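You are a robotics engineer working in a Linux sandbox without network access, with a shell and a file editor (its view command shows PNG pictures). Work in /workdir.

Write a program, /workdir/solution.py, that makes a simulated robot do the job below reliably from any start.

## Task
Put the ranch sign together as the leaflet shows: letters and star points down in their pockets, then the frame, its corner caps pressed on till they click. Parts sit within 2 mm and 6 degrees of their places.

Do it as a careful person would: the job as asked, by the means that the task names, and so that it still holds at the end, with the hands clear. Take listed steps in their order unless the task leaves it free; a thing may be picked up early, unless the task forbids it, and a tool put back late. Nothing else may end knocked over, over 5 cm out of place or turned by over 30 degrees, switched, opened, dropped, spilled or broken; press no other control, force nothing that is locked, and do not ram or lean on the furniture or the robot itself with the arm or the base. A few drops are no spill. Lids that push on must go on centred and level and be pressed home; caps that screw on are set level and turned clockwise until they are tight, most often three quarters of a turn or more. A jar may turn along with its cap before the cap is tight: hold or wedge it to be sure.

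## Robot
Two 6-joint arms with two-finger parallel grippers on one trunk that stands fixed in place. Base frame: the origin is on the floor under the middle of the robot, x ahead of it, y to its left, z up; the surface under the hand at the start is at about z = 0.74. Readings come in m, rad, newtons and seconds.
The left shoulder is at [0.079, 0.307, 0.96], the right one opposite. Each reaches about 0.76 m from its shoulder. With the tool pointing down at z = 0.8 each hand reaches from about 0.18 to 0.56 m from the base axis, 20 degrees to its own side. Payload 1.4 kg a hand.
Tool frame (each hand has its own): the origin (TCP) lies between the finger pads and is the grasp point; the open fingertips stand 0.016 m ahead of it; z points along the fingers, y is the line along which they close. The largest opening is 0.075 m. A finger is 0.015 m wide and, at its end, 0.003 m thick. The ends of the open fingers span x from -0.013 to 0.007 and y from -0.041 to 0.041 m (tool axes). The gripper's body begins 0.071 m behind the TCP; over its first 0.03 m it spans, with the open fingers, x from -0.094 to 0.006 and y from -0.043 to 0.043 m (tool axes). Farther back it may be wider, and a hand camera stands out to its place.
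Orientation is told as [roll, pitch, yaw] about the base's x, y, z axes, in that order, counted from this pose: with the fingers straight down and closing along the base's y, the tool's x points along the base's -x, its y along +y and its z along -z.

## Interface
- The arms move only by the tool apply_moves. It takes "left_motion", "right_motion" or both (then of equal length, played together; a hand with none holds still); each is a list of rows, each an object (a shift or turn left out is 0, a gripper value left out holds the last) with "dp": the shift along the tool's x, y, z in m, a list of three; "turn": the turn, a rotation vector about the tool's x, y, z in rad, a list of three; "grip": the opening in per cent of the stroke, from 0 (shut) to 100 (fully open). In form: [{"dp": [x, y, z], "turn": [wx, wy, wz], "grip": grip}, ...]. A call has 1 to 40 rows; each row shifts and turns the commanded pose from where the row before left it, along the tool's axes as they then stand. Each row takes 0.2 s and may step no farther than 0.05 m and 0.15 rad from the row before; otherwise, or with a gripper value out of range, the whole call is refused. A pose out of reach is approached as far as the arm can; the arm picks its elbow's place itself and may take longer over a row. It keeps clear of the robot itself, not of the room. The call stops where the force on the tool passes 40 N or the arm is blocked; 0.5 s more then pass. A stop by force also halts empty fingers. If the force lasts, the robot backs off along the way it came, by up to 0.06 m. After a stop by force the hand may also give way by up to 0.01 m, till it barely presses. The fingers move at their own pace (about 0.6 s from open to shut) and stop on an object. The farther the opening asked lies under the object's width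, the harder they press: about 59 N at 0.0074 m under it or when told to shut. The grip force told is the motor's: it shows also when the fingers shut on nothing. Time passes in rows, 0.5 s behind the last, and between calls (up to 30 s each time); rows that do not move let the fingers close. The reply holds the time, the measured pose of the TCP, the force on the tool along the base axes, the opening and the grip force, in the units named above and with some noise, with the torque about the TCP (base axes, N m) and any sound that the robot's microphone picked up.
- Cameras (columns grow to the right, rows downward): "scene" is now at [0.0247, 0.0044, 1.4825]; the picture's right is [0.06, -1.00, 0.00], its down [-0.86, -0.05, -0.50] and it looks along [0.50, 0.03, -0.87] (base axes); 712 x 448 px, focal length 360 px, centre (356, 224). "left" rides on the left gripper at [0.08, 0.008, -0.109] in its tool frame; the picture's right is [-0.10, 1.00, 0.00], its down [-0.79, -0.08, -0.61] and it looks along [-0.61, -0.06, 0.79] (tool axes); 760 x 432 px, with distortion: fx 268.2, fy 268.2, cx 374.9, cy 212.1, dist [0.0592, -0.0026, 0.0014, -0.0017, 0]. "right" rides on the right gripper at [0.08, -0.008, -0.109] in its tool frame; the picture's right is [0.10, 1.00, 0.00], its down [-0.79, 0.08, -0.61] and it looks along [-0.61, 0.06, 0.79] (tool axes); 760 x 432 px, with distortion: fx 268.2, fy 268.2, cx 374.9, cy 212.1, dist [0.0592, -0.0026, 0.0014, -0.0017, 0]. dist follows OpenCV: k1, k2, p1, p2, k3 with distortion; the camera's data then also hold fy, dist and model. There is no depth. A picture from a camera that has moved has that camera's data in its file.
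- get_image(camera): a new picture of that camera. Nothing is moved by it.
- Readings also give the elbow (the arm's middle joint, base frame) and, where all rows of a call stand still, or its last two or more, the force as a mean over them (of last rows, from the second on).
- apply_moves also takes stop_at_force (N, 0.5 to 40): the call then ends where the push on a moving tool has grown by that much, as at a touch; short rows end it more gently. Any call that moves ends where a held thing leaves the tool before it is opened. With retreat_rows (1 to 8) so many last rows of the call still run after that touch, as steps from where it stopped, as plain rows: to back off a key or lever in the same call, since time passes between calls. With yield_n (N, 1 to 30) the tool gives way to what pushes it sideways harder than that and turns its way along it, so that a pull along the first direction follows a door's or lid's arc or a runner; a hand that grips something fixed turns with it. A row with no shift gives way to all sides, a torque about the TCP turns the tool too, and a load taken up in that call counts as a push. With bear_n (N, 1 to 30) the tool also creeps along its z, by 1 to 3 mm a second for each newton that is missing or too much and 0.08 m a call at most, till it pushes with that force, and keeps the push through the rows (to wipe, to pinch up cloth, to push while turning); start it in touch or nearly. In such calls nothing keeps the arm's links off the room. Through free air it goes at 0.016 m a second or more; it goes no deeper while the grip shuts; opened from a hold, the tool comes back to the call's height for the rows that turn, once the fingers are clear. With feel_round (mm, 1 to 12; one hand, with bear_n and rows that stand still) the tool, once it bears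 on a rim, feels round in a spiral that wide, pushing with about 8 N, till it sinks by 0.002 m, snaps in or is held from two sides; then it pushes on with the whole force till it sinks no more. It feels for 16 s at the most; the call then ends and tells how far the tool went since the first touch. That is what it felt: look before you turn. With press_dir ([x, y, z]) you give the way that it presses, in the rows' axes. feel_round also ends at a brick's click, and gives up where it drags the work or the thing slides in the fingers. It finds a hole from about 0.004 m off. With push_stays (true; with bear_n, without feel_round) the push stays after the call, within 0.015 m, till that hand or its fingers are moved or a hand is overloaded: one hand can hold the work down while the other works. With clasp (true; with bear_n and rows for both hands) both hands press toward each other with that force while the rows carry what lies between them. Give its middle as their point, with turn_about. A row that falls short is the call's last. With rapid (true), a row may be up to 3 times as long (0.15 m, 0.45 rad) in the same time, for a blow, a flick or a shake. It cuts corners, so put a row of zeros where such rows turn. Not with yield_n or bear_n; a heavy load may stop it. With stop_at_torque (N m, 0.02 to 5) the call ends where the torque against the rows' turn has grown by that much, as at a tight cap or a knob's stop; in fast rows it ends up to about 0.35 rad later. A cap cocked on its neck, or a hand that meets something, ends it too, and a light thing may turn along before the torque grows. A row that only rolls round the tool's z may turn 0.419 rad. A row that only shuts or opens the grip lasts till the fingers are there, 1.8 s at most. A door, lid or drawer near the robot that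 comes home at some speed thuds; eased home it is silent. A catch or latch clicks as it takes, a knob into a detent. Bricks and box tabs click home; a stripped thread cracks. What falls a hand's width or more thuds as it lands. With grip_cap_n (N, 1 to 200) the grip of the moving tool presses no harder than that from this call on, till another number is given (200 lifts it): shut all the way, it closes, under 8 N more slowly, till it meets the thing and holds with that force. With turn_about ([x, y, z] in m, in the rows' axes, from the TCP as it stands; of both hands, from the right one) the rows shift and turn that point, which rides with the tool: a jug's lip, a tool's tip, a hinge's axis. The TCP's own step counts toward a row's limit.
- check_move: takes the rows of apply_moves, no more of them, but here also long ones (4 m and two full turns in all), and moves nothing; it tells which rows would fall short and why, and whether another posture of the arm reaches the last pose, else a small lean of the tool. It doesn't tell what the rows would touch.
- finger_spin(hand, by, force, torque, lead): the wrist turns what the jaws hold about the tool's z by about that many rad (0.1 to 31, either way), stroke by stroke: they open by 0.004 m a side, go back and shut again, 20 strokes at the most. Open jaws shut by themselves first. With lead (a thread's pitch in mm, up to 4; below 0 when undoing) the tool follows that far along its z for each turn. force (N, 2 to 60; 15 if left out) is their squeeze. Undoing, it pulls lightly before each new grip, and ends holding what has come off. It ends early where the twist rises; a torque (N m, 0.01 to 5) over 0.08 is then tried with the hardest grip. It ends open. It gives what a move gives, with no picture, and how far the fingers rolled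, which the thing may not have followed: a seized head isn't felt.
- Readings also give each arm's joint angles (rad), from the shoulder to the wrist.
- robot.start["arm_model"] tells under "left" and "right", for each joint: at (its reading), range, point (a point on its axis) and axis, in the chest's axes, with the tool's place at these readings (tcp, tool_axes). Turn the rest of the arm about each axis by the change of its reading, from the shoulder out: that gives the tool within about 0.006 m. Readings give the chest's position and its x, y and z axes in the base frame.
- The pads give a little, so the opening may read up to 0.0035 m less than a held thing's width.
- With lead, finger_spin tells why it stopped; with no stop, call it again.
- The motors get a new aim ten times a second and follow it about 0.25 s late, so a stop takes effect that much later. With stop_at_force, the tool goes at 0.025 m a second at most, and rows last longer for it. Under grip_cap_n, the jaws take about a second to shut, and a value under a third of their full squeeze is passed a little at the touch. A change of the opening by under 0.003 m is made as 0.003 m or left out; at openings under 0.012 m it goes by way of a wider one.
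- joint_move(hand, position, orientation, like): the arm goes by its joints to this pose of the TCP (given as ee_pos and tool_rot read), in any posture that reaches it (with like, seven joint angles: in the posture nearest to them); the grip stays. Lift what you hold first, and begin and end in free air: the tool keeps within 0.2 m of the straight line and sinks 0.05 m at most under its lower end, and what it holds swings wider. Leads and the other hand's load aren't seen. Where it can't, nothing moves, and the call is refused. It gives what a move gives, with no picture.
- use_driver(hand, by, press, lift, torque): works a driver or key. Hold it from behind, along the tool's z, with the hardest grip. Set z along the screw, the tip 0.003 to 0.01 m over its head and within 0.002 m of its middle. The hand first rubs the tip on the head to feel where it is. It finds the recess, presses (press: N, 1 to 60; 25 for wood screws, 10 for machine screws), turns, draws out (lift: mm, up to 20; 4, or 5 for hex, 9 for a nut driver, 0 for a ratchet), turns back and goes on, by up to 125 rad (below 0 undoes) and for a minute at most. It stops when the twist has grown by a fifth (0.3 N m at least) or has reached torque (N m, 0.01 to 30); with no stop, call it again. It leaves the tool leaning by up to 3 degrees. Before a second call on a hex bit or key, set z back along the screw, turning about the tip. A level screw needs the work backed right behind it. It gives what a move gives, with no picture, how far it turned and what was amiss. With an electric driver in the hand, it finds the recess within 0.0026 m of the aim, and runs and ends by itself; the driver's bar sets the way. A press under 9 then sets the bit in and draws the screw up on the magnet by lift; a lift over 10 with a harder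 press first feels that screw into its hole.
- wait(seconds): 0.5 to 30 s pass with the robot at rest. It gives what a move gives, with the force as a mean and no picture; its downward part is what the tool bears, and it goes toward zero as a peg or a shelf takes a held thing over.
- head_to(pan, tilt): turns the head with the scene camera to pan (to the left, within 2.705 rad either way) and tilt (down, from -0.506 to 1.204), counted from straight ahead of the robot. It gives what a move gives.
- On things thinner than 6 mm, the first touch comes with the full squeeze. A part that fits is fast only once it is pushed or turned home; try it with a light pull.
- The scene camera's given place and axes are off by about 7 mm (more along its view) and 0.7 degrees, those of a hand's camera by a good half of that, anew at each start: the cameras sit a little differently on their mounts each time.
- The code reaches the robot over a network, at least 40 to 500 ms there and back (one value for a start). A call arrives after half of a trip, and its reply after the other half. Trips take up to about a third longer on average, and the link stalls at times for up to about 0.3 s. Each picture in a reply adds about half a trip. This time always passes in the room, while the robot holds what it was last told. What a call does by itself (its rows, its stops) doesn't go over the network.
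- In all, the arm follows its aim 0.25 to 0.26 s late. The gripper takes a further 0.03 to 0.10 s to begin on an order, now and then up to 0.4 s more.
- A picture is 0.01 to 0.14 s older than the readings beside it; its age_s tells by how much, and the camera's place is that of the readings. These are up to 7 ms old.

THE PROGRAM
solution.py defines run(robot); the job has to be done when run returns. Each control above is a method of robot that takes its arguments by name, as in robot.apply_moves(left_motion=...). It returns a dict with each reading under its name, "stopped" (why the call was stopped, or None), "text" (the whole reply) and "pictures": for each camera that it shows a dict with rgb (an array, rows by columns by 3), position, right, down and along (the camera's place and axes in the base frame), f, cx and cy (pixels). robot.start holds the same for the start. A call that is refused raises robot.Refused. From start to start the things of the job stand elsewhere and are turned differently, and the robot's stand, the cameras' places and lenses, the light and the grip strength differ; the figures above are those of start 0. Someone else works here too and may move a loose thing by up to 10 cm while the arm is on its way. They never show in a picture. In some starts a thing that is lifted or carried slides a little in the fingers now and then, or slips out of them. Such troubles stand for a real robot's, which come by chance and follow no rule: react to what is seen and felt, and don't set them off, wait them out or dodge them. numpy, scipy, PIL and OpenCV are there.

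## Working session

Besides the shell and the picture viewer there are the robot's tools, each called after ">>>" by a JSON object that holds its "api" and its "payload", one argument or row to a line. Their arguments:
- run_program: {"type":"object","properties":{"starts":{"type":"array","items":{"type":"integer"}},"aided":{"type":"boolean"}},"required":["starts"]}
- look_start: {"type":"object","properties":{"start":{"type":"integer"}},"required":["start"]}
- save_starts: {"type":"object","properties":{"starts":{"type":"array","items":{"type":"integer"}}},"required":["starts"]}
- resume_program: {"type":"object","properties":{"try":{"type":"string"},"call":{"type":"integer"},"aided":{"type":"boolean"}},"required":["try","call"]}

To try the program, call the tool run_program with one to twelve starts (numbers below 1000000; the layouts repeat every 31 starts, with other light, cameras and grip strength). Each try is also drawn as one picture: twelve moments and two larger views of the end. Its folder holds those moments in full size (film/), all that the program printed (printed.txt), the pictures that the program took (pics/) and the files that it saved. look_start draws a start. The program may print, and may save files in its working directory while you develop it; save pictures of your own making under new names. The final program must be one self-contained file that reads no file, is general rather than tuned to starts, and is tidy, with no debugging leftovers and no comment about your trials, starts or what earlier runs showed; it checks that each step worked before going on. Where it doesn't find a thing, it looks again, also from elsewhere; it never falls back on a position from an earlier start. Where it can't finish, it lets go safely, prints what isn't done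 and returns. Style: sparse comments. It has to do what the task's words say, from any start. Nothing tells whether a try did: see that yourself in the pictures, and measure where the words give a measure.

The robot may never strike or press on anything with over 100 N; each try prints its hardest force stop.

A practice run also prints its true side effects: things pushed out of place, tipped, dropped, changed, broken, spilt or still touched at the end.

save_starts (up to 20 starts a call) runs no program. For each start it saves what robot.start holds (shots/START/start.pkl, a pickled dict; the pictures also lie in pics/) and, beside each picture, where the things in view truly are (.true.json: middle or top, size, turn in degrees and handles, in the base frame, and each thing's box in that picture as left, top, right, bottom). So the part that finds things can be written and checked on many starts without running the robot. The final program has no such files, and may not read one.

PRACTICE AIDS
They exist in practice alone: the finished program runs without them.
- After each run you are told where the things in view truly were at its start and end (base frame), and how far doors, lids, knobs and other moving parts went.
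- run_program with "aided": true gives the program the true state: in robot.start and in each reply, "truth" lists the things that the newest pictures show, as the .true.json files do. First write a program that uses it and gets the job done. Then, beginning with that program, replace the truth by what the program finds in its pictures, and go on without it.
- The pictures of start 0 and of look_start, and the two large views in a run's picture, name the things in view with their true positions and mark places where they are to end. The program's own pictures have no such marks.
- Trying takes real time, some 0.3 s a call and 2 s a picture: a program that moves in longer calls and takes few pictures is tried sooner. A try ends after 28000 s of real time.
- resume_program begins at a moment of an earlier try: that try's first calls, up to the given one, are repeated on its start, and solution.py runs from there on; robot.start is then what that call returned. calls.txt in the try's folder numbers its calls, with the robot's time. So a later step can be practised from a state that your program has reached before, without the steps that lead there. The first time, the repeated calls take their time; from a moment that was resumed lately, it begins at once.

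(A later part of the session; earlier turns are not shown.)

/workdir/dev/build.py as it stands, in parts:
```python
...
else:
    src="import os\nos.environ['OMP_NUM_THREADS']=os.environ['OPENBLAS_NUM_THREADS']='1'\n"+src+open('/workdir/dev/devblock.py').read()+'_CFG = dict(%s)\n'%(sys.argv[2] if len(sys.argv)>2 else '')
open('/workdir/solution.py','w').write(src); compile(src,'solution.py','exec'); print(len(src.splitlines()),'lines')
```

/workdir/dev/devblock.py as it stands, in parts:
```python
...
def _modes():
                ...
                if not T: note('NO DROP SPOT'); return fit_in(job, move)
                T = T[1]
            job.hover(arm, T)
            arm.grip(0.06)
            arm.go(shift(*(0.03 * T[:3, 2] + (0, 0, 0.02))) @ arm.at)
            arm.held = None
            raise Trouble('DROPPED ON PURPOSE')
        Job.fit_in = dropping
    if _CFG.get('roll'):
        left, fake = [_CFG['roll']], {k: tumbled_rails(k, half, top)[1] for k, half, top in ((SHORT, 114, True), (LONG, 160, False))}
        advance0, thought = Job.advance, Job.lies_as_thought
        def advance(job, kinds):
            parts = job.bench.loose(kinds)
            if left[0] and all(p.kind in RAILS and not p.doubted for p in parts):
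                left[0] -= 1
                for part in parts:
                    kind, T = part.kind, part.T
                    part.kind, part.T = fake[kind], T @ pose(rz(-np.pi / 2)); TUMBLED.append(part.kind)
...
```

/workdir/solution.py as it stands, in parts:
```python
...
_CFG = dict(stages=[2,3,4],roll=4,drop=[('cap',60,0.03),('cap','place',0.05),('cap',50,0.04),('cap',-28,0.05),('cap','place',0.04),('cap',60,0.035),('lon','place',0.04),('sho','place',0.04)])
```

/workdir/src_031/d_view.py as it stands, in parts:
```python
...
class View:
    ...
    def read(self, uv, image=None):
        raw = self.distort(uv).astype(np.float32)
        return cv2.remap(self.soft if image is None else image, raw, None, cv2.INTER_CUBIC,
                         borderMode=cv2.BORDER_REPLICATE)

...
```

```bash
cd /workdir/dev; python - <<'E'
s=open('devblock.py').read()
a,b=s.split("    if _CFG.get('roll'):")
b=b.replace("left, fake =","rolls, fake =").replace("left[0]","rolls[0]")
open('devblock.py','w').write(a+"    if _CFG.get('roll'):"+b)
E
python build.py dev "stages=[2,3,4],drop=[('cap',60,0.03),('cap','place',0.05),('cap',50,0.04),('cap',-28,0.05),('lon','place',0.04),('sho','place',0.04)]"; cat ../src/i_job.py
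```

```text
2347 lines


# ---------------------------------------------------------------- the job

STAGES = (LETTER_KINDS, [STAR], [SHORT], [LONG], [CAP])
PARKS = {"left": tool((0.28, 0.49, 1.08), 0.72, 0.7), "right": tool((0.33, -0.39, 1.08), -0.32, 0.7)}
HEAD_TURNS = ((0.0, 0.95), (0.25, 1.0), (-0.25, 0.9))
STILL = (0, 0, 0)
RUBS = ((0, 0), (4, 0), (-4, 0), (0, 0), (0, 4), (0, -4), (0, 0), (4, 0), (-4, 0), (0, 0))
SWEEP = ((4, 0, 0), (5, 12, -0.12), (10, -12, -0.35), (5, 0, -0.45))
MISHAPS = (Trouble, ValueError, IndexError, cv2.error)


class Job:
    def __init__(self, robot):
        self.link = Link(robot)
        self.arms = [Arm(self.link, side) for side in PARKS]
        self.bench, self.busy, self.last, self.stale = None, None, None, True
        self.ready, self.sour, self.setbacks, self.lost = set(), Counter(), [], []

    def move_to(self, arm, T, opening=None):
        arm.travel(T, self.bench.blocks(arm.held), opening)

    def park(self):
        if self.busy:
            self.move_to(self.busy, PARKS[self.busy.side])
        self.busy = None

    def look(self):
        """Finds the loose parts anew with the head's camera. Those that have moved are doubted."""
        self.park()
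        hands = [apply(arm.at, HAND_POINTS + HAND_OPENS * arm.width) for arm in self.arms]
        first, before = self.bench is None, []
        if not first:
            before = self.bench.loose()
            self.bench.parts = [p for p in self.bench.parts if p.place is not None or p.sure]
        for pan, tilt in HEAD_TURNS:
            self.link.call("head_to", pan=pan, tilt=tilt)
            survey = Survey(self.link.picture("scene"), self.bench, hands)
            if survey.camera is not None:
                break
        else:
            raise Trouble("the board isn't in sight")
        bench, found = survey.bench, survey.loose_parts()
        for part in found:
            part.doubted = not first and not any(alike(part, p) for p in before if not p.doubted)
        bench.parts += found
        self.lost += [p for p in before if not any(alike(p, other) for other in bench.parts)]
        bench.others = survey.obstacles(bench.parts)
        self.bench, self.stale = bench, False
        note('look', bench.board[:2, 3], len(bench.parts), len(bench.others), bool(bench.leaflet), [(p.kind.name, round(float(p.score), 2), p.doubted) for p in found if p.score < 0.7 or p.doubted])  #DEV

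    def search(self, kinds):
        """Looks with the hands' cameras for parts that the head's doesn't show: where they were, then all over."""
        for part in self.lost[::-1]:
            if part.kind.whole in self.bench.lacking(kinds):
                self.lost.remove(part)
                self.bench.parts.append(part)
                return self.examine(part)
        for arm in sorted(self.arms, key=lambda arm: arm is not self.busy):
            self.use(arm)
            for far, heading, lean in ((0.34, -0.5, 0), (0.38, 0.15, 0), (0.5, -0.2, 0.4)):
                spot = arm.body.shoulder + rz(heading * arm.sign) @ (far, 0, -0.03)
                self.move_to(arm, tool(spot, heading * arm.sign, lean), 0)
                sight = Sight(self.bench, arm)
                sight.board(1)
                hand = apply(arm.at, np.vstack([shape.V for shape in sight.hand]))
                found = Survey(sight.view, self.bench, [hand], arm.body.camera(), kinds).loose_parts()
                note('search', [(p.kind.name, round(float(p.score), 2), p.T[:2, 3]) for p in found])  #DEV
                for part in found:
                    part.doubted = True
                self.bench.parts += found
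                if found:
                    return
        self.bench.ruled_out, self.stale = [], True

    def examine(self, part):
        """Sees from close by how a doubted part lies, or rules it out."""
        used, guess = [], Part(part.kind, part.T)
        note('%.0f' % self.link.now['clock'], 'EXAMINE', part.kind.name, part.T[:2, 3], end=' ')  #DEV
        self.setbacks.append(guess)
        for _ in range(2):
            arm, T = viewpoint(self.bench, self.arms, self.busy, part.T[:3, 3], used)
            self.use(arm)
            self.move_to(arm, T, STROKE)
            sight = Sight(self.bench, arm)
            sight.board(1)
            if sight.recognise(part):
                note('is', ([part.kind.whole] + TUMBLED).index(part.kind), truth_of(part, part.T))  #DEV
                part.sure, part.doubted = True, False
                return
            part.kind, part.T, used = guess.kind, guess.T, [T]
        note('RULED OUT', truth_of(part, part.T))  #DEV
        self.bench.parts.remove(part)
        self.bench.ruled_out.append(guess)
        self.stale = True

    def use(self, arm):
        """Lets this arm work; the first time, it looks at the board from several sides to learn where it is."""
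        if self.busy is not arm:
            self.park()
        self.busy = arm
        if arm in self.ready:
            return
        way = (self.bench.board[:3, 3] - arm.body.shoulder)[:2]
        far, heading, seen = norm(way), np.arctan2(way[1], way[0]), 0
        for k, (short, most, z, turn, lean) in enumerate(((0.12, 0.42, 0.89, 0, 0), (0.05, 0.47, 0.84, 0.7, 0),
                                                          (0.05, 0.47, 0.84, -0.7, 0), (0, 0.58, 0.83, 0, 0.55))):
            spot = arm.body.shoulder[:2] + way / far * np.clip(far - short, 0.27, most)
            poses = np.array([tool((*spot, z), heading + turn * arm.sign, lean + more) for more in (0, 0.15, 0.3, 0.45)])
            self.move_to(arm, poses[np.argmin(strain(arm, poses, 0.012) + np.arange(4))])
            sight = Sight(self.bench, arm)
            if k == 0:
                sight.own_hand()
            seen += sight.board(8)
        note('calibrated', arm.side, seen)  #DEV
        if seen < 3:
            raise Trouble("the hand's camera doesn't find the board")
        self.ready.add(arm)

    def find(self, arm, part, T, opening):
        """Goes to the tool pose T and finds the part from there."""
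        self.move_to(arm, T, opening)
        sight = Sight(self.bench, arm)
        sight.board(1)
        start = part.T
        for loose in (5, 12):
            turn = bool(part.kind.period) * loose * 0.025 / max(part.kind.radius, 0.025) + 0.01
            arm.body.mark(start, spread(loose, loose, 0, 0, 0, turn))
            if sight.lying(part):
                return
        raise Trouble("the part isn't where it was")

    def lies_as_thought(self, move):
        """Looks at a part from where it is to be taken, which tells its sides apart best."""
        arm, part, lie = move.arm, move.part, move.part.kind
        self.move_to(arm, shift(z=RISE) @ move.start @ move.hold, STROKE)
        sight = Sight(self.bench, arm)
        sight.board(1)
        if not sight.recognise(part):
            part.kind, part.T = lie, move.start
        return part.kind is lie and abs(lie.period and wrap(yaw_of(inv(move.start) @ part.T), lie.period)) < 0.7

    def take(self, move):
        arm, part, grasp, hold = move.arm, move.part, move.grasp, move.hold
        part.T = move.start
        gap = room(self.bench.blocks(part), np.array([part.T @ hold]), grasp.width + 0.008)[0]
        spare = np.clip(0.006 + 2 * gap, 0.005, 0.014) + 0.012 * tilt_of(move.skew)
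        self.find(arm, part, shift(z=RISE) @ part.T @ hold, grasp.width + spare)
        pinch = apply(inv(grasp.T), grasp.pinch)
        arm.lower(part.T @ hold, pinch)
        Sight(self.bench, arm).lying(part)
        if arm.land(part.T @ hold, pinch) > 0.005:
            raise Trouble("the fingers don't get down round the part")
        for force in (12, 200):
            arm.grip(0, force)
            note('w%.1f' % ((arm.width - grasp.width) * 1e3), end=' ')  #DEV
            if not -0.004 - 0.003 * (part.kind in TUMBLED) < arm.width - grasp.width < (0.002 if force > 12 else 0.005):
                arm.grip(grasp.width + 0.01)
                raise Trouble("the fingers didn't close on the part")
        note()  #DEV
        arm.held, arm.grasp = part, grasp.squeezed(inv(arm.at) @ part.T)
        arm.taken, self.link.clicked = arm.grasp, False

    def hover(self, arm, T):
        """Brings the held part to T and measures it and the board from there."""
        T = T @ inv(arm.grasp)
        if norm((arm.at - T)[:2, 3]) < 0.02:
            arm.go(shift(z=T[2, 3] - arm.at[2, 3]) @ arm.at, 0.01)
            arm.go(T)
        else:
            self.move_to(arm, T)
        if arm.width < 0.009:
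            raise Trouble("the part has left the fingers")
        sight = Sight(self.bench, arm)
        sight.board()
        if arm.held.kind not in TUMBLED:
            sight.in_hand()

    def let_go(self, arm, T, spare):
        part, arm.held = arm.held, None
        part.T, part.sure = T, True
        arm.grip(arm.width + spare)
        arm.go(shift(z=RISE) @ arm.at, 0.012)

    def set_down(self, arm, T):
        """Sets the held part on the table. From under a tilted one the finger is drawn away, so that it falls over."""
        self.hover(arm, shift(z=0.012) @ T)
        down, middle, push = shift(z=-0.001) @ T @ inv(arm.grasp), arm.grasp[:3, 3], (0, 0, -2.5)
        arm.work([(4, down, STILL, middle), (3, down, push, middle)])
        note('down', mmdeg(inv(T) @ arm.at @ arm.grasp))  #DEV
        if tilt_of(T) < 0.1:
            return self.let_go(arm, level(arm.at @ arm.grasp, T[2, 3]), 0.009)
        part, arm.held, away = arm.held, None, shift(*WITHDRAWAL * T[:2, 2]) @ down
        part.T = T
        self.doubt(part)
        arm.work([(3, down, push, middle), (10, away, push, middle)], opening=arm.width + 0.009)
        arm.go(shift(z=RISE) @ arm.at, 0.012)

    def doubt(self, part):
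        part.sure, part.doubted, self.stale = False, True, True

    def seat(self, arm, goal, entry):
        """Dips one corner into the pocket, slides it home, lays the part level and wiggles it down."""
        back, corner, middle = inv(arm.grasp), apply(arm.grasp, entry.point), arm.grasp[:3, 3]
        axes = goal[:3, :3] @ np.array([-entry.across, -entry.along, (0, 0, -1), np.cross(entry.across, (0, 0, 1))]).T
        home = (0, 0, -POCKET, 0)
        steps = [(5, (1, 1, -1, 1), (0, 0, 0, 0), corner), (2, (1, 1, -1.2, 1), (0, 0, 2.5, 0), corner),
                 (4, (0, 1, -2.5, 1), (3, 0.5, 2.5, 0), corner), (4, (0, 0, -4, 1), (1.5, 3.5, 3, 0), corner),
                 (5, (0, 0, -POCKET, 0.4), (2, 2, 4, 0), corner), (3, home, (0, 0, 5, 0), middle)]
        steps += [(2, (*home, yaw), (a, 0, 6, b), middle)
                  for yaw, a, b in ((2, -2.5, 0), (-2, 0, 2.5), (-2, 2.5, 0), (2, 0, -2.5))]
        steps += [(3, home, (0, 0, 1, 0), middle)]
        arm.work([(rows, goal @ entry.pose(*state) @ back, axes @ force, point) for rows, state, force, point in steps])
        note('end', mmdeg(inv(goal) @ arm.at @ arm.grasp), end=' ')  #DEV
        return (arm.at @ arm.grasp - goal)[2, 3] < (0.002 if arm.held.kind is STAR else 0.0032)

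    def thread(self, arm, goal, entry):
        """Catches the pin with the part's near hole, then any other pin with its far hole, and sinks it."""
        back, mouth, span = inv(arm.grasp), apply(arm.grasp, entry.point), -2 * entry.point[0]
        axes, link, bias = goal[:3, :3] * (entry.way, 1, -1), self.link, np.zeros(3)

        def play(steps, share=0.0):
            """Tells where the hole's mouth has got to, counted from the pin's top as the entry counts."""
            point, aim = apply(arm.grasp, entry.point + (share * span, 0, 0)), shift(*axes @ bias * MM) @ goal
            arm.work([(rows, aim @ entry.pose(*state) @ back, axes @ force, point) for rows, state, force in steps])
            at = (apply(inv(goal) @ arm.at, mouth) - (entry.point[0], 0, entry.top)) * (entry.way, 1, 1) / MM
            note('(%.1f %.1f %.1f)' % tuple(at), end=' ')  #DEV
            return at

        def wiggle(state, side, down, y=0.0):
            return [(1, state, (side * np.cos(a), side * np.sin(a) + y, down)) for a in np.arange(1, 9) * np.pi / 4]

        for y in (0, 2.2, -2.2):
            for again in range(3):
                *spot, touch = play([(3, (-3.5, y, 4, 1), STILL)] * bool(y or again) + [(5, (-3.5, y, -2.5, 1), STILL)])
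                miss = np.subtract(spot, (-3.5, y))
                bias[:2] = np.clip(bias[:2] - 0.6 * miss, -7, 7)
                if -3 < miss[0] < 2.5 and abs(miss[1]) < 2:
                    break
            note('S', end='')  #DEV
            steps, beyond = [(1, (-3.5, y, touch, 1), (0, 0, 1.8))], (5, y, touch - 1.2, 1)
            for push in (1.5, 3.5, 5.5):
                if play(steps + [(6 if steps else 3, beyond, (push, 0, 1.8))])[0] > -1.5:
                    break
                steps = []
            level_off = (1.5, y, min(touch, 0) - 6, 0.4 * bool(span))
            steps = [(4, level_off, (1.5, 0, 2.5)), *wiggle(level_off, 1.5, 2.5), (1, level_off, (0, 0, 1.5))]
            *spot, sunk = play(steps)
            caught = sunk < max(min(touch - 3.2, -3.5), -6)
            if caught or link.clicked:
                break
        if not link.clicked and (not caught or norm(spot) > 6.5):
            play([(3, (0, 0, 3, 0.5), STILL)])
            return link.clicked
        if not span:
            for force in (12, 20, 28):
                if not link.clicked:
                    play([(4, (0, 0, -8.5, 0), (0, 0, force)), (1, (0, 0, -8.5, 0), (0, 0, force))])
            play([(3, (0, 0, -8.5, 0), (0, 0, 1))])
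            if not link.clicked:
                play([(3, (0, 0, -4, 0), STILL)])
            return link.clicked
        play([(rows, (0, 0, -6.5, tilt, aside * MM / span), (0, 0, 1.5)) for rows, aside, tilt in SWEEP], 0.3)
        tilt, outward = SWEEP[-1][2], np.sign(axes[:, 1] @ (goal - self.bench.board)[:3, 3])
        yaw = outward * 0.012 * (arm.held.kind is LONG)
        end = (0, 0, -entry.depth, tilt, yaw)
        shoves = [(3, (way, 0, -entry.depth, tilt - 0.05 * k, yaw), (4 * way, outward, 3))
                  for k, way in enumerate((1, -1, 1, -1))]
        play([(6, end, (0, 0, 1.5)), *wiggle(end, 3, 2.5, outward), *shoves, (3, (0, 0, -entry.depth, 0), (0, 0, 1))], 0.1)
        note('end', mmdeg(inv(goal) @ arm.at @ arm.grasp), end=' ')  #DEV
        return norm((arm.at @ arm.grasp - goal)[:2, 3]) < 0.0065

    def fit_in(self, move):
        arm, part, goal = move.arm, move.part, move.end
        for k in range(3):
            entry = move.entries[k % len(move.entries)]
            note('  try', ENTRIES[part.kind].index(entry), end=' ')  #DEV
            self.hover(arm, goal @ entry.hover)
            clicked = part.kind is CAP and self.link.clicked
            if clicked or (self.seat if isinstance(entry, Entry) else self.thread)(arm, goal, entry):
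                note('HOME')  #DEV
                part.place = move.place
                self.let_go(arm, goal, 0.005)
                if part.kind is not CAP and not self.shows_home(arm, [part]):
                    self.inspect([part])
                note('  LEFT', part.place is not None, truth_of(part, goal))  #DEV
                return
            note('FAIL')  #DEV
        raise Trouble("the part doesn't go in")

    def shows_home(self, arm, parts):
        """Those of these placed parts that the hand's camera shows flat down in their places."""
        sight = Sight(self.bench, arm)
        arm.body.P[21:27, 21:27] += np.diag(spread(1, 1, 1, 0.3, 0.3, 0.3) ** 2)
        found, home = sight.board(), []
        for part in parts:
            rise, part.shown = sight.rise(part)
            if found and rise < (0.003 if part.kind in RAILS else 0.0023):
                home.append(part)
        return home

    def inspect(self, parts):
        """Looks at each end of these placed parts; what doesn't show home from two sides is loose again."""
        spots = [(p, apply(p.T, (x, 0, 0))) for p in parts
                 for x in ((-0.8 * p.kind.radius, 0.8 * p.kind.radius) if p.kind in RAILS else (0,))]
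        doubted = []
        while spots:
            part, point = spots[0]
            arm, T = viewpoint(self.bench, self.arms, self.busy, point, [T for p, T in doubted if p is part])
            self.use(arm)
            self.move_to(arm, T, STROKE)
            near = [spot for spot in spots if norm(spot[1] - point) < 0.065]
            home = self.shows_home(arm, {p for p, _ in near})
            note('inspected', part.kind.name, len(home), len(near))  #DEV
            spots = [s for s in spots if not (s[0] in home and any(s is n for n in near))]
            if part not in home:
                doubted.append((part, T))
                if sum(p is part for p, _ in doubted) == 2:
                    note('LOOSE', part.kind.name, truth_of(part, part.T))  #DEV
                    part.T, part.place, part.doubted = part.shown, None, True
                    spots = [s for s in spots if s[0] is not part]

    def put_down(self, move):
        """Gets rid of a part that is still in the hand."""
        arm, part = move.arm, move.part
        try:
            if part.kind is CAP and self.link.clicked:
                part.place = move.place
                self.let_go(arm, move.end, 0.005)
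            elif arm.width > move.grasp.width - 0.007:
                planner = Planner(self.bench, self.arms, part, self.sour)
                way = planner.refuge(np.where([hold == (arm, move.grasp) for hold in planner.holds], 0, np.inf))
                self.set_down(arm, way[1] if way else move.start)
        except MISHAPS:
            arm.grip(move.grasp.width + 0.01)
        finally:
            arm.held = None

    def carry(self, move):
        arm, part = move.arm, move.part
        note('%.0f' % self.link.now['clock'], part.kind.name, arm.side, 'lean', round(move.grasp.lean / DEG), *['SKEW', round(tilt_of(move.skew) / DEG)] * bool(tilt_of(move.skew) > .01), 'to', move.place, end=' ')  #DEV
        self.use(arm)
        try:
            handled_rail = part.kind in RAILS and part.sure and not self.bench.pinned(part)
            if (part.kind in TUMBLED or handled_rail) and not self.lies_as_thought(move):
                note('OTHER LIE')  #DEV
                return
            self.take(move)
            if move.place is None:
                self.set_down(arm, move.end)
            else:
                self.fit_in(move)
            self.last = part
        except MISHAPS:
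            note('\nTROUBLE', *mishap())  #DEV
            self.sour[arm, move.grasp] += 2
            if arm.held:
                self.put_down(move)
            if part.place is None:
                self.doubt(part)
            self.stale = True

    def draw(self, drag):
        arm, part, tip = drag.arm, drag.part, drag.point
        note('%.0f' % self.link.now['clock'], 'DRAG', part.kind.name, arm.side, round(tilt_of(drag.hand @ pose(DOWN)) / DEG), part.T[:2, 3], drag.touch * 1e3, end=' ')  #DEV
        self.use(arm)
        try:
            self.find(arm, part, shift(z=0.035) @ drag.start, 0)
            arm.go(shift(z=0.01) @ drag.start)
            Sight(self.bench, arm).lying(part)
            note('over', (apply(arm.at, tip) - apply(drag.start, tip)) * 1e3, end=' ')  #DEV
            down = np.array([0, 0, -2.0])
            arm.work([(4, drag.start, STILL, tip), (2, drag.start, down, tip)])
            note('on', (apply(arm.at, tip) - apply(drag.start, tip)) * 1e3, end=' ')  #DEV
            Sight(self.bench, arm)  #DEV
            arm.work([(14, drag.stroke @ drag.start, down - drag.out, tip)])
            note('off', (apply(arm.at, tip) - apply(drag.start, tip)) * 1e3)  #DEV
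            Sight(self.bench, arm)  #DEV
            arm.go(shift(*RISE * np.array([0, 0, 1]) + 0.004 * drag.out) @ arm.at, 0.012)
        finally:
            self.doubt(part)

    def tamp(self, part, arm, press):
        """Rubs a rail that has stuck on its pins down into its place."""
        place, goal = self.bench.pinned(part)
        note('%.0f' % self.link.now['clock'], 'TAMP', arm.side, round(press.lean / DEG), mmdeg(inv(goal) @ part.T), end=' ')  #DEV
        self.use(arm)
        self.move_to(arm, shift(z=0.02) @ part.T @ press.T, 0)
        Sight(self.bench, arm).board(1)
        start, tip, down = part.T @ press.T, apply(inv(press.T), press.pinch), np.array([0, 0, -3.0])
        steps = [(4, shift(z=0.004) @ start, STILL, tip), (3, start, down, tip)]
        for spot in RUBS:
            way = goal[:3, :2] @ spot
            steps.append((4, shift(*way * MM) @ goal @ press.T, down + 0.5 * way, tip))
        arm.work(steps)
        note(truth_of(part, goal))  #DEV
        arm.go(shift(z=RISE) @ arm.at, 0.012)
        part.T, part.place = goal, place
        self.inspect([part])

    def advance(self, kinds):
        """Takes one step with the handiest loose part of these kinds."""
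        bench = self.bench
        tried = {p: sum(alike(p, spot) for spot in self.setbacks) for p in bench.loose(kinds)}
        parts = sorted(tried, key=lambda p: (tried[p] // 3, p is not self.last, p.T[2, 3] < FACE_Z - 0.01,
                                             KINDS.index(p.kind.whole), norm((p.T - bench.board)[:2, 3])))
        for part in parts:
            if part.doubted:
                return self.examine(part)
            move = tried[part] % 5 != 4 and Planner(bench, self.arms, part, self.sour).best()
            stuck = part.kind is LONG and bench.pinned(part) and (tried[part] % 3 == 2 or not move)
            press = stuck and best_press(bench, self.arms, part)
            if press:
                return self.tamp(part, *press)
            if move:
                return self.carry(move)
        for part in parts:
            drag = not bench.pinned(part) and best_drag(bench, self.arms, part)
            if drag:
                return self.draw(drag)
        for part in parts:
            self.doubt(part)
        if not parts:
            self.search(kinds)

    def complete(self, kinds):
        """Works till all parts of these kinds show home."""
        checked, self.stale = False, True
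        for _ in range(8 * sum(len(kind.places) for kind in kinds) + 12):
            try:
                if self.stale:
                    self.look()
                if self.bench.lacking(kinds):
                    checked = False
                    self.advance(kinds)
                elif checked or kinds == [CAP]:
                    return True
                else:
                    self.inspect([p for kind in kinds for p in self.bench.placed(kind).values()])
                    checked = True
            except MISHAPS:
                note('\nTROUBLE!', *mishap())  #DEV
                self.stale = True
        return False

    def run(self):
        for arm in self.arms:
            try:
                arm.jump(PARKS[arm.side])
            except Trouble:
                arm.go(PARKS[arm.side], 0.04)
        done = all(self.complete(kinds) for kinds in dev_stages(STAGES))
        for _ in range(3):
            with suppress(*MISHAPS):
                self.park()
        if not done:
            lacking = Counter(kind.name for kind in (self.bench.lacking(KINDS) if self.bench else KINDS))
            print("Not done. Still to be placed:", ", ".join(f"{name} x{n}" for name, n in lacking.items()) or "none, but unchecked")


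def run(robot):
    Job(robot).run()
```

>>> {"api": "resume_program", "payload": {
  "try": "035_start211",
  "call": 255
}}

```text
start 211: the program ran to its end; ended at 1628 s after 565 calls; force stops 0; side effects: none; picture: runs/041_start211/film.png
truly, at the start (base frame, m): wooden r letter middle [0.484, -0.343, 0.749], turned -73.0 degrees; wooden a letter middle [0.689, -0.205, 0.749], turned -137.0 degrees; wooden n letter middle [0.248, 0.08, 0.749], turned -161.0 degrees; wooden c letter middle [0.357, -0.118, 0.749], turned -33.0 degrees; wooden h letter middle [0.312, -0.269, 0.749], turned 121.0 degrees; star point middle [0.474, -0.089, 0.751], turned -57.0 degrees; star point middle [0.524, -0.172, 0.751], turned -65.0 degrees; star point middle [0.351, -0.382, 0.751], turned -30.0 degrees; star point middle [0.694, -0.343, 0.751], turned 90.0 degrees; star point middle [0.416, -0.221, 0.751], turned 36.0 degrees; short frame rail middle [0.478, 0.408, 0.748], turned 173.0 degrees; long frame rail middle [0.417, 0.492, 0.748], turned -7.0 degrees; short frame rail middle [0.422, 0.666, 0.748], turned -24.0 degrees; long frame rail middle [0.508, 0.555, 0.748], turned 1.0 degrees; corner cap middle [0.588, 0.204, 0.748], turned -62.0 degrees; corner cap middle [0.23, -0.103, 0.748], turned 23.0 degrees
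truly, at the end (base frame, m): wooden r letter middle [0.381, 0.252, 0.762], turned -89.0 degrees; wooden a letter middle [0.381, 0.201, 0.762], turned -90.0 degrees; wooden n letter middle [0.381, 0.15, 0.762], turned -89.0 degrees; wooden c letter middle [0.382, 0.099, 0.762], turned -90.0 degrees; wooden h letter middle [0.382, 0.048, 0.762], turned 90.0 degrees; star point middle [0.494, 0.151, 0.764], turned -90.0 degrees; star point middle [0.474, 0.123, 0.764], turned -162.0 degrees; star point middle [0.442, 0.167, 0.764], turned 55.0 degrees; star point middle [0.442, 0.133, 0.764], turned 126.0 degrees; star point middle [0.474, 0.178, 0.764], turned -18.0 degrees; short frame rail middle [0.436, 0.001, 0.766], turned -180.0 degrees; long frame rail middle [0.538, 0.151, 0.766], turned -90.0 degrees; short frame rail middle [0.435, 0.299, 0.766], turned 0.0 degrees; long frame rail middle [0.332, 0.15, 0.766], turned -90.0 degrees; corner cap middle [0.489, 0.278, 0.768], turned -94.0 degrees; corner cap middle [0.333, 0.001, 0.783], turned -46.0 degrees
Not done. Still to be placed: R x1, A x1, N x1, C x1, H x1, star point x5, cap x2
```

```bash
cd /workdir/dev; cut -c1-330 ../runs/041_start211/out.txt | head -150
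```

```text
look [0.427 0.156] 16 3 True [('short rail', 0.69, False), ('star point', 0.6, False), ('star point', 0.6, False), ('star point', 0.59, False)]
517 short rail left lean 0 to 0 #6 b0.66/575 d10.7 #8 b0.72/577 d3.5 #10 b0.58/334 d2.9 #12 b0.65/389 d2.2 calibrated left 4
#14 b0.73/377 d2.8 p0.98/509 [4.2 1.4 0.2] over [-0.5 -1.2 1. ] #17 p0.82/343 [ 0. -0.3 -0. ] miss [-0.8 0.4 1.3] w-0.3 w-0.8 
(resync [-104.2 93. -13.2 10.1 -8.  6.6] )

TROUBLE it found no way there; nothing moved
(resync [-180. -257.4 -79.7 3.7 0.7 -13.7] )
#24 b0.16/83 d0.0 h0.77 [-0. -0. -0.9 -0.3 -1.2 -0. ] down [ 3.1 0.9 0.2 0.5 -0.4 0.1]
look [0.427 0.156] 16 2 True [('short rail', 0.8, True), ('star point', 0.6, False), ('star point', 0.6, False), ('star point', 0.6, False)]
560 EXAMINE short rail [0.444 0.416] #33 b0.87/371 d3.7 r [(np.float64(0.69), 0), (np.float64(0.33), 8), (np.float64(0.24), 7), (np.float64(0.17), 7)] is 0 
564 short rail left lean 10 to 0 #35 b0.70/406 d1.2 r [(np.float64(0.8), 0), (np.float64(0.55), 8), (np.float64(0.19), 7), (np.float64(0.14), 7)] #37 b0.73/403 d0.3 p0.92/382 [3. 1. 0.1] over [ 0.3 -1.1 0.2] #40 p0.82/369 [ 0. -0.1 0. ] miss [-1.3 0.1 0.3] w-0.3 w-0.8 
  try 0 #45 b0.56/355 d2.5 h0.74 [ 0.3 0.1 -2.3 -0.2 -0.8 -0.1] (-7.6 5.4 -0.8) (-2.0 -2.7 -0.6) (-2.1 -1.2 -0.9) S(3.6 0.5 -2.2) (1.5 -0.2 -12.6) (1.3 -0.5 -10.0) (0.7 -2.6 -21.9) end [ 0.7 -2.6 2.1 -0.3 0.3 -0. ] HOME
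#56 b0.56/549 d3.5 s0.93/408 rise 0.9   LEFT True 
612 short rail left lean 10 to 1 #58 b0.75/362 d1.1 p0.90/375 [2.1 3.1 0.5] over [-0.6 -0.3 0.2] #61 p0.85/397 [-0.2 -0. 0.1] miss [-0.8 0.3 1.2] w-0.3 w-0.8 
  try 0 #66 b0.57/474 d1.3 h0.70 [ 0.2 0.3 -1.7 -0.4 -0.6 -0. ] (-5.2 0.9 0.3) S(1.2 -1.1 -2.2) (0.5 -0.9 -6.4) (-0.9 1.0 -9.1) (0.3 0.8 -20.6) end [0.3 1.4 3.1 0.4 0.5 0.3] HOME
#75 b0.53/594 d2.4 s0.89/444 rise -0.7   LEFT True 
#77 b0.50/404 d2.8 s0.56/182 rise 0.3 inspected short rail 1 1
#79 b0.65/371 d1.9 s0.56/402 rise -0.4 inspected short rail 1 1
#81 b0.64/618 d2.2 s0.93/271 rise 0.1 inspected short rail 1 1
#83 b0.74/375 d3.0 s0.88/327 rise -0.2 inspected short rail 1 1
look [0.427 0.156] 16 2 True [('star point', 0.6, False), ('star point', 0.6, False), ('star point', 0.58, False)]
674 long rail left lean 0 to 0 #88 b0.87/583 d1.4 p0.98/314 [-0.1 1.4 -0.7] over [ 0.7 -0.4 0.8] #91 p0.68/201 [-0.2 0.2 -0.1] miss [-0.2 -1.5 0.8] w-0.2 w-0.6 
#96 b0.71/628 d3.1 h0.75 [-0.1 -0.1 0.3 0.1 0.2 0.1] 
TROUBLE DROPPED ON PURPOSE
look [0.427 0.156] 16 2 True [('cap', 0.67, False), ('star point', 0.6, False), ('star point', 0.6, False), ('star point', 0.58, False), ('long rail', 0.49, True)]
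702 EXAMINE long rail [0.56 0.167] #104 b0.36/272 d0.0 r [(np.float64(0.51), 9), (np.float64(0.48), 9), (np.float64(0.41), 0), (np.float64(0.24), 10)] lean 0.53 15 is 0 
707 long rail left lean 20 to 0 #106 b0.59/550 d2.3 r [(np.float64(0.57), 0), (np.float64(0.44), 10), (np.float64(0.19), 9), (np.float64(0.16), 9)] lean 0.68 11 #108 b0.62/550 d0.7 p0.78/289 [ 5.2 -2.7 0.3] over [-2.4 0.1 -3.1] #111 p0.87/366 [ 0.1 -0.4 0. ] miss [-1.4 0.7 -2.2] miss [-0.4 1. -4.7] miss [ 1. -1.2 -0.3] w-0.2 w-0
  try 0 #119 b0.68/611 d2.4 h0.86 [ 0.7 -0.3 -3. 0.4 -0.5 -0.2] (-5.1 -0.1 -1.8) S(4.8 -0.1 -0.7) (3.3 -1.6 -10.7) (2.7 -0.5 -8.5) (-0.2 -0.3 -14.7) end [-0.4 -0.1 -1. -0.2 1.1 0.1] HOME
#128 b0.65/800 d0.8 s0.92/423 rise 0.6   LEFT True 
754 long rail left lean 10 to 1 #130 b0.81/387 d1.1 p0.93/389 [-2.5 3. -0.5] over [-0.5 0.7 0.6] #133 p0.77/245 [-0.2 -0.5 -0.2] miss [-1.6 -1. -1.3] w-0.2 w-0.6 
  try 0 #138 b0.62/763 d2.1 h0.79 [-0.5 -0.3 -1.4 0.2 -1. 0.2] (-5.5 0.1 -0.2) S(2.3 -0.1 -1.4) (1.6 -0.4 -9.0) (1.5 0.2 -7.4) (-0.3 0.4 -14.7) end [-0.5 0.2 -0.7 -0.2 1. -0. ] HOME
#147 b0.55/932 d1.7 s0.60/241 rise 2.2   LEFT True 
#149 b0.59/903 d0.8 s0.61/607 rise -0.3 inspected long rail 1 1
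#151 b0.43/573 d4.0 s0.69/504 rise -2.9 inspected long rail 1 1
#153 b0.54/481 d2.8 s0.59/587 rise -0.2 inspected long rail 1 1
#155 b0.47/407 d2.8 s0.50/472 rise -0.8 inspected long rail 1 1
look [0.427 0.156] 16 2 True [('star point', 0.59, False), ('star point', 0.58, False), ('star point', 0.58, False)]
819 cap left lean 0 to 0 #160 b0.41/543 d3.5 p0.94/51 [-1.6 0.9 -0. ] over [-2.5 0.1 -3.1] #163 p0.68/38 [-0.1 -0.1 0. ] miss [-0.5 -1. 0.7] w-0.8 w-1.2 
#168 b0.51/835 d2.7 h0.66|0.71 [-0.7 -0.1 -0.4 -0. -0.1 -0. ] 
TROUBLE DROPPED ON PURPOSE
look [0.427 0.156] 15 2 True [('star point', 0.59, False), ('star point', 0.59, False), ('star point', 0.58, False)]
848 cap right lean 28 to 1 #176 b0.62/921 d16.9 #178 b0.53/960 d2.6 #180 b0.59/681 d1.2 #182 b0.48/693 d1.7 calibrated right 4
#184 b0.58/294 d0.7 p0.79/38 [-0.2 0.7 0. ] over [-2.4 0.3 -3.5] #187 p0.95/39 [-0.3 0.2 0. ] miss [-4. -1.7 -5.6] miss [ 1.4 -0.3 0.5] w-0.5 w-1.0 
#193 b0.66/943 d2.5 h0.76 [-2.5 -0.1 0. 0. -1.3 -0. ] 
TROUBLE DROPPED ON PURPOSE
look [0.427 0.156] 15 2 True [('star point', 0.6, False), ('star point', 0.59, False), ('star point', 0.58, False), ('cap', 0.46, True)]
892 EXAMINE cap [0.484 0.283] #201 b0.51/466 d1.3 r [(0.35, 2), (0.3, 1), (0.27, 0), (0.24, 1)] lean 0.34 5 #203 b0.48/445 d1.0 r [(0.33, 1), (0.28, 1), (0.27, 1), (0.26, 1)] lean 0.38 12 RULED OUT 
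look [0.427 0.156] 14 2 True [('star point', 0.59, False), ('star point', 0.59, False), ('star point', 0.59, False)]
905 cap left lean 35 to 0 #209 b0.00/0 p0.73/37 [8.6 2.8 0. ] over [ 0.5 -0. 0.1] #212 p0.90/53 [-0. 0.2 0. ] miss [ 0.2 0.3 18. ] over [ 0.7 -0.5 15.8] miss [ 1. -2.8 17.6] over [-0. 1.3 18. ] miss [ 0.8 -2.8 14.2] over [ 0.6 -0.1 19.8] miss [ 1.3 -3.2 15.8] 
TROUBLE the fingers don't get down round the part
(resync [-13. -0.3 -20.7 0.1 -0.5 0.3] )
look [0.427 0.156] 14 2 True [('cap', 0.82, True), ('star point', 0.6, False), ('star point', 0.59, False), ('star point', 0.58, False)]
947 EXAMINE cap [ 0.221 -0.097] #228 b0.00/0 r [(0.77, 0), (0.62, 1), (0.61, 1), (0.61, 1)] is 0 
954 cap right lean -30 to 1 #231 b0.67/414 d3.5 p1.00/42 [3.5 5.5 0. ] over [-0.7 -1.1 0.3] #234 p1.00/43 [-0.1 0.2 0. ] miss [-2.4 -1.3 -0.6] miss [3.9 1.2 1.7] miss [-1.9 -0.3 1.4] w-0.8 w-1.2 
NO DROP SPOT
  try 1 #241 b0.46/557 d2.6 h0.85 [-3. -0.2 0.7 0.1 -0.5 0.1] (-2.4 -2.9 0.0) (-3.8 1.6 -0.8) S(2.0 -0.4 -5.3) (0.8 0.8 -6.6) HEARD snap (-3.1 0.8 -10.1) (-1.1 1.3 -8.2) HOME
  LEFT True 
999 cap right lean 35 to 2 #252 b0.00/0 p0.96/46 [-1.8 -1.5 0. ] over [-2.5 -1. -3.4] #255 p1.00/54 [0.3 0.4 0. ] miss [-2.3 -1. -2.1] miss [0.7 1.4 1.3] w-0.9 w-1.3 
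#261 b0.53/754 d3.7 h0.84 [-2.5 -0. 0.8 -0.1 -1.5 0.3] 
TROUBLE DROPPED ON PURPOSE
look [0.427 0.156] 14 3 True [('cap', 0.85, True), ('star point', 0.61, False), ('star point', 0.6, False), ('star point', 0.59, False)]
1026 EXAMINE cap [ 0.425 -0.061] #269 b0.75/1277 d2.5 r [(0.75, 0), (0.72, 1), (0.67, 1), (0.6, 1)] is 0 
1032 cap left lean -15 to 0 #272 b0.51/515 d4.0 p0.65/34 [ 2.1 0.2 -0. ] over [-2.6 2.4 -2.4] #276 p0.49/29 [-0.2 0. -0. ] miss [ 0.6 -2.5 2.9] miss [ 1.7 -0.8 1. ] w-0.9 w-1.4 
  try 0 #282 b0.58/896 d1.2 h0.56|0.81 SLID [ 1.8 -0.7 2.9 1.6 -13.2 1.6]  [-0. -0. 0. 0. 0. 0.] (-2.2 -0.6 -1.6) S(6.5 -0.9 -4.2) (2.9 -0.5 -8.5) (3.3 0.3 -12.0) (4.2 0.7 -13.3) (5.0 0.9 -15.8) (0.9 -0.6 -10.5) (0.9 -0.0 -6.1) FAIL
  try 1 #293 b0.63/554 d1.5 h0.73 [ 0.9 0.1 -2.2 -0.1 2.2 -0. ] (-3.2 -0.5 -2.9) S(1.7 0.5 -5.4) (-0.0 -0.4 -8.1) (-3.9 0.1 -11.6) (-4.7 0.3 -13.1) (-5.0 0.5 -14.6) (-1.7 -0.5 -8.2) (-2.3 -0.6 -4.3) FAIL
  try 0 #304 b0.63/891 d1.2 h0.67|0.90 SLID [ 4.4 -0.1 -2.4 -1. -9.7 -1.8]  [ 0. -0. 0. 0. 0. 0.] (-2.5 0.1 -0.2) S(6.7 0.2 -2.6) (3.3 -0.1 -6.8) (3.7 1.0 -10.4) (3.7 1.5 -12.1) (4.1 1.7 -14.5) (0.9 -0.2 -8.6) (1.0 0.1 -6.4) FAIL

TROUBLE the part doesn't go in
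#314 b0.62/582 d4.2 h0.92 [ 1.1 -0.1 -1.7 0.1 -0.8 0.2] down [ 1.1 1.3 -0.3 0.1 -0.1 -0. ]
look [0.427 0.156] 14 3 True [('cap', 0.88, True), ('star point', 0.6, False), ('star point', 0.6, False), ('star point', 0.6, False)]
1134 EXAMINE cap [ 0.409 -0.065] #323 b0.67/1139 d1.5 r [(0.74, 0), (0.69, 1), (0.67, 1), (0.64, 2)] is 0 
1138 cap left lean 10 to 0 #326 b0.49/278 d3.3 p1.00/51 [-1.1 -2.2 0. ] over [-1.3 -0.4 1.2] #329 p0.75/45 [ 0. 0. -0.] miss [-1.8 1. -1.6] miss [-2. 2.6 -3.8] miss [-0.7 -0.7 -3.3] miss [ 0.4 0.4 -2. ] w-0.5 w-1.0 
  try 0 #337 b0.66/915 d1.0 h0.62|0.71 [-0.2 -0.4 -2. 0.1 -0.4 -0. ] (-4.2 -0.7 0.0) S(2.8 0.1 -1.3) (0.8 0.1 -6.0) HEARD snap (-0.8 -0.6 -8.1) (-0.7 0.2 -7.1) HOME
  LEFT True 
1184 EXAMINE cap [ 0.613 -0.157] #347 b0.00/0 r [(0.0, 0), (0.0, 1), (0.0, 1), (0.0, 1)] lean 0.00 0 #350 b0.79/358 d1.1 r [(0.03, 1), (0.0, 1), (0.0, 0), (0.0, 1)] lean 0.05 4 RULED OUT 
look [0.427 0.156] 14 3 True [('star point', 0.6, False), ('star point', 0.59, False), ('star point', 0.59, False)]
1205 EXAMINE cap [ 0.568 -0.064] #355 b0.70/771 d1.7 r [(0.01, 1), (0.0, 2), (0.0, 1), (0.0, 1)] lean 0.09 15 #357 b0.74/905 d3.3 r [(0.01, 1), (0.0, 0), (0.0, 1), (0.0, 1)] lean 0.16 12 RULED OUT 
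look [0.427 0.156] 14 3 True [('star point', 0.6, False), ('star point', 0.59, False), ('star point', 0.59, False)]
1221 EXAMINE cap [0.58 0.209] #362 b0.40/430 d0.0 r [(0.02, 1), (0.01, 1), (0.0, 1), (0.0, 2)] lean 0.02 3 #364 b0.56/526 d2.2 r [(0.07, 1), (0.07, 1), (0.04, 1), (0.02, 1)] lean 0.04 3 RULED OUT 
look [0.427 0.156] 14 3 True [('star point', 0.6, False), ('star point', 0.59, False), ('star point', 0.59, False)]
#369 b0.66/885 d1.6 search [('cap', 0.68, array([0.349, 0.08 ]))]
1242 EXAMINE cap [0.349 0.08 ] #371 b0.48/642 d1.7 r [(0.32, 1), (0.31, 1), (0.31, 1), (0.31, 0)] lean 0.51 14 is 1 
1244 cap left lean 0 to None #373 b0.55/998 d2.0 r [(0.26, 2), (0.25, 0), (0.21, 1), (0.17, 1)] lean 0.36 29 #375 b0.56/1021 d1.1 p0.38/14 [0. 0. 0.] p0.37/13 [0. 0. 0.] 
TROUBLE the part isn't where it was
look [0.427 0.156] 14 3 True [('star point', 0.61, False), ('star point', 0.59, False), ('star point', 0.59, False)]
1257 EXAMINE cap [0.345 0.089] #380 b0.46/787 d1.8 r [(0.42, 1), (0.34, 1), (0.3, 0), (0.3, 1)] lean 0.43 2 is 1 
1262 DRAG cap right 52 [0.348 0.086] [-8. -2.103 19.467] #382 b0.44/647 d0.6 p0.52/24 [-0.1 1. 3.7] #384 p0.37/15 [0. 0. 0.] over [-0.838 0.726 9.394] on [0.726 2.427 3.146] #386 off [ -3.748 -18.714 13.053]
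#388 look [0.427 0.156] 14 3 True [('star point', 0.6, False), ('star point', 0.59, False), ('star point', 0.59, False)]
1282 EXAMINE cap [0.349 0.085] #394 b0.55/938 d1.9 r [(0.32, 1), (0.3, 1), (0.3, 1), (0.27, 2)] lean 0.42 15 #396 b0.46/696 d2.0 r [(0.26, 1), (0.26, 1), (0.25, 1), (0.24, 2)] lean 0.32 6 RULED OUT 
look [0.427 0.156] 14 3 True [('star point', 0.6, False), ('star point', 0.58, False), ('star point', 0.58, False)]
#401 b0.63/831 d0.9 search []
#403 b0.60/684 d1.6 search []
#405 b0.62/280 d1.2 search []
#408 b0.72/865 d1.8 search []
#410 b0.79/213 d2.1 search []
#412 b0.66/311 d0.9 search []
look [0.427 0.156] 15 3 True [('star point', 0.6, False), ('star point', 0.59, False), ('star point', 0.59, False), ('cap', 0.48, True)]
1327 EXAMINE cap [0.486 0.283] #417 b0.49/449 d1.3 r [(0.39, 1), (0.32, 2), (0.31, 1), (0.2, 0)] lean 0.42 6 #419 b0.47/436 d0.8 r [(0.28, 1), (0.2, 1), (0.19, 1), (0.19, 1)] lean 0.29 2 RULED OUT 
look [0.427 0.156] 14 3 True [('star point', 0.6, False), ('star point', 0.6, False), ('star point', 0.58, False)]
#424 b0.64/853 d1.1 search [('cap', 0.73, array([0.348, 0.082]))]
1344 EXAMINE cap [0.348 0.082] #426 b0.54/699 d1.9 r [(0.41, 1), (0.39, 1), (0.39, 2), (0.38, 1)] lean 0.46 2 #428 b0.58/764 d1.6 r [(0.22, 2), (0.2, 1), (0.19, 1), (0.19, 1)] lean 0.24 3 RULED OUT 
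look [0.427 0.156] 14 3 True [('star point', 0.6, False), ('star point', 0.58, False), ('star point', 0.57, False)]
#433 b0.64/840 d0.9 search []
#435 b0.60/685 d1.6 search []
#437 b0.61/282 d1.2 search []
#440 b0.72/872 d1.3 search []
#442 b0.87/213 d1.7 search []
#444 b0.66/308 d1.0 search []
look [0.427 0.156] 15 3 True [('star point', 0.6, False), ('star point', 0.6, False), ('star point', 0.59, False), ('cap', 0.48, True)]
1388 EXAMINE cap [0.486 0.283] #449 b0.51/457 d1.3 r [(0.31, 2), (0.3, 1), (0.27, 1), (0.23, 0)] lean 0.42 2 #451 b0.46/428 d0.3 r [(0.3, 1), (0.28, 1), (0.25, 1), (0.22, 1)] lean 0.36 9 RULED OUT 
(resync [-7.3 -0.6 -4.4 -0.1 -1.6 0.1] )
look [0.427 0.156] 14 3 True [('star point', 0.61, False), ('star point', 0.59, False), ('star point', 0.59, False)]
#457 b0.63/835 d0.7 search [('cap', 0.72, array([0.348, 0.082]))]
1407 EXAMINE cap [0.348 0.082] #459 b0.57/744 d1.7 r [(0.45, 1), (0.43, 2), (0.39, 0), (0.38, 1)] lean 0.47 3 is 1 
1410 cap left lean 20 to None #461 b0.48/410 d1.6 r [(0.24, 1), (0.17, 1), (0.17, 1), (0.17, 2)] lean 0.26 9 #463 b0.50/424 d0.4 p0.29/7 [0. 0. 0.] p0.40/6 [0. 0. 0.] 
TROUBLE the part isn't where it was
look [0.427 0.156] 14 3 True [('star point', 0.6, False), ('star point', 0.59, False), ('star point', 0.59, False)]
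1425 EXAMINE cap [0.346 0.084] #468 b0.53/918 d1.7 r [(0.33, 1), (0.31, 1), (0.29, 1), (0.28, 1)] lean 0.45 13 is 1 
1430 DRAG cap left 47 [0.35 0.082] [ 5.7 0. 18.5] #471 b0.46/724 d2.1 p0.20/11 [0. 0. 0.] p0.22/12 [0. 0. 0.] 
TROUBLE! the part isn't where it was
look [0.427 0.156] 14 3 True [('star point', 0.6, False), ('star point', 0.6, False), ('star point', 0.59, False)]
1444 EXAMINE cap [0.35 0.082] #476 b0.56/944 d1.2 r [(0.33, 1), (0.29, 1), (0.28, 1), (0.28, 2)] lean 0.45 2 is 1 
1449 DRAG cap right 56 [0.348 0.084] [-8. 0. 19.8] #478 b0.56/811 d1.4 p0.51/19 [1.2 1.9 0.1] #480 p0.51/21 [-0.6 0.5 -1. ] over [-4.406 0.296 7.435] on [1.001 0.447 0.922] #482 off [ -5.667 -17.834 13.805]
#484 look [0.427 0.156] 14 3 True [('star point', 0.6, False), ('star point', 0.6, False), ('star point', 0.59, False)]
1470 EXAMINE cap [0.35 0.083] #490 b0.54/937 d1.1 r [(0.35, 1), (0.26, 1), (0.26, 1), (0.2, 1)] lean 0.45 15 is 1 
1475 DRAG cap right 47 [0.346 0.087] [-8.  5.819 17.909] #492 b0.56/924 d0.8 p0.57/33 [ 2.3 -0.6 -5.6] #494 p0.44/25 [-0.4 -0. 0.3] over [-2.011 -0.736 7.299] on [0.184 2.715 1.963] #496 off [ -1.055 -21.123 7.388]
#498 look [0.427 0.156] 14 3 True [('star point', 0.6, False), ('star point', 0.59, False), ('star point', 0.58, False)]
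1495 EXAMINE cap [0.347 0.086] #504 b0.53/925 d1.2 r [(0.33, 1), (0.3, 1), (0.21, 1), (0.14, 1)] lean 0.38 2 #506 b0.45/662 d2.3 r [(0.23, 1), (0.15, 1), (0.11, 1), (0.11, 1)] lean 0.17 5 RULED OUT 
look [0.427 0.156] 14 3 True [('star point', 0.6, False), ('star point', 0.59, False), ('star point', 0.58, False)]
#511 b0.64/844 d0.7 search [('cap', 0.73, array([0.348, 0.055]))]
1516 EXAMINE cap [0.348 0.055] #513 b0.54/740 d2.4 r [(0.26, 1), (0.21, 1), (0.19, 1), (0.16, 1)] lean 0.37 9 #515 b0.46/625 d1.0 r [(0.25, 2), (0.2, 1), (0.19, 1), (0.19, 1)] lean 0.34 4 RULED OUT 
look [0.427 0.156] 14 3 True [('star point', 0.6, False), ('star point', 0.6, False), ('star point', 0.59, False)]
#520 b0.64/851 d0.4 search []
#522 b0.63/709 d1.4 search []
#524 b0.62/298 d1.0 search []
#527 b0.72/882 d1.2 search []
#529 b0.83/211 d1.4 search []
#531 b0.66/309 d0.9 search []
look [0.427 0.156] 15 3 True [('star point', 0.6, False), ('star point', 0.6, False), ('star point', 0.58, False), ('cap', 0.47, True)]
1562 EXAMINE cap [0.484 0.283] #536 b0.50/448 d1.1 r [(0.4, 1), (0.25, 1), (0.23, 1), (0.23, 2)] lean 0.44 4 #538 b0.45/421 d0.9 r [(0.3, 1), (0.25, 1), (0.24, 1), (0.24, 2)] lean 0.35 3 RULED OUT 
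look [0.427 0.156] 14 3 True [('star point', 0.59, False), ('star point', 0.58, False), ('star point', 0.57, False)]
#543 b0.63/846 d0.8 search [('cap', 0.73, array([0.348, 0.055]))]
1580 EXAMINE cap [0.348 0.055] #545 b0.50/688 d2.3 r [(0.26, 1), (0.22, 1), (0.2, 1), (0.15, 1)] lean 0.33 7 #547 b0.47/635 d1.1 r [(0.25, 2), (0.18, 1), (0.18, 1), (0.14, 1)] lean 0.22 12 RULED OUT 
look [0.427 0.156] 14 3 True [('star point', 0.59, False), ('star point', 0.59, False), ('star point', 0.58, False)]
#552 b0.63/845 d0.5 search []
#554 b0.59/672 d1.5 search []
#556 b0.60/289 d0.9 search []
#559 b0.71/878 d1.2 search [('cap', 0.58, array([0.348, 0.078]))]
1614 EXAMINE cap [0.348 0.078] #561 b0.54/900 d1.5 r [(0.37, 1), (0.31, 1), (0.29, 1), (0.23, 1)] lean 0.41 3 #563 b0.53/771 d2.0 r [(0.33, 1), (0.21, 1), (0.19, 1), (0.17, 1)] lean 0.43 9 is 1 
```

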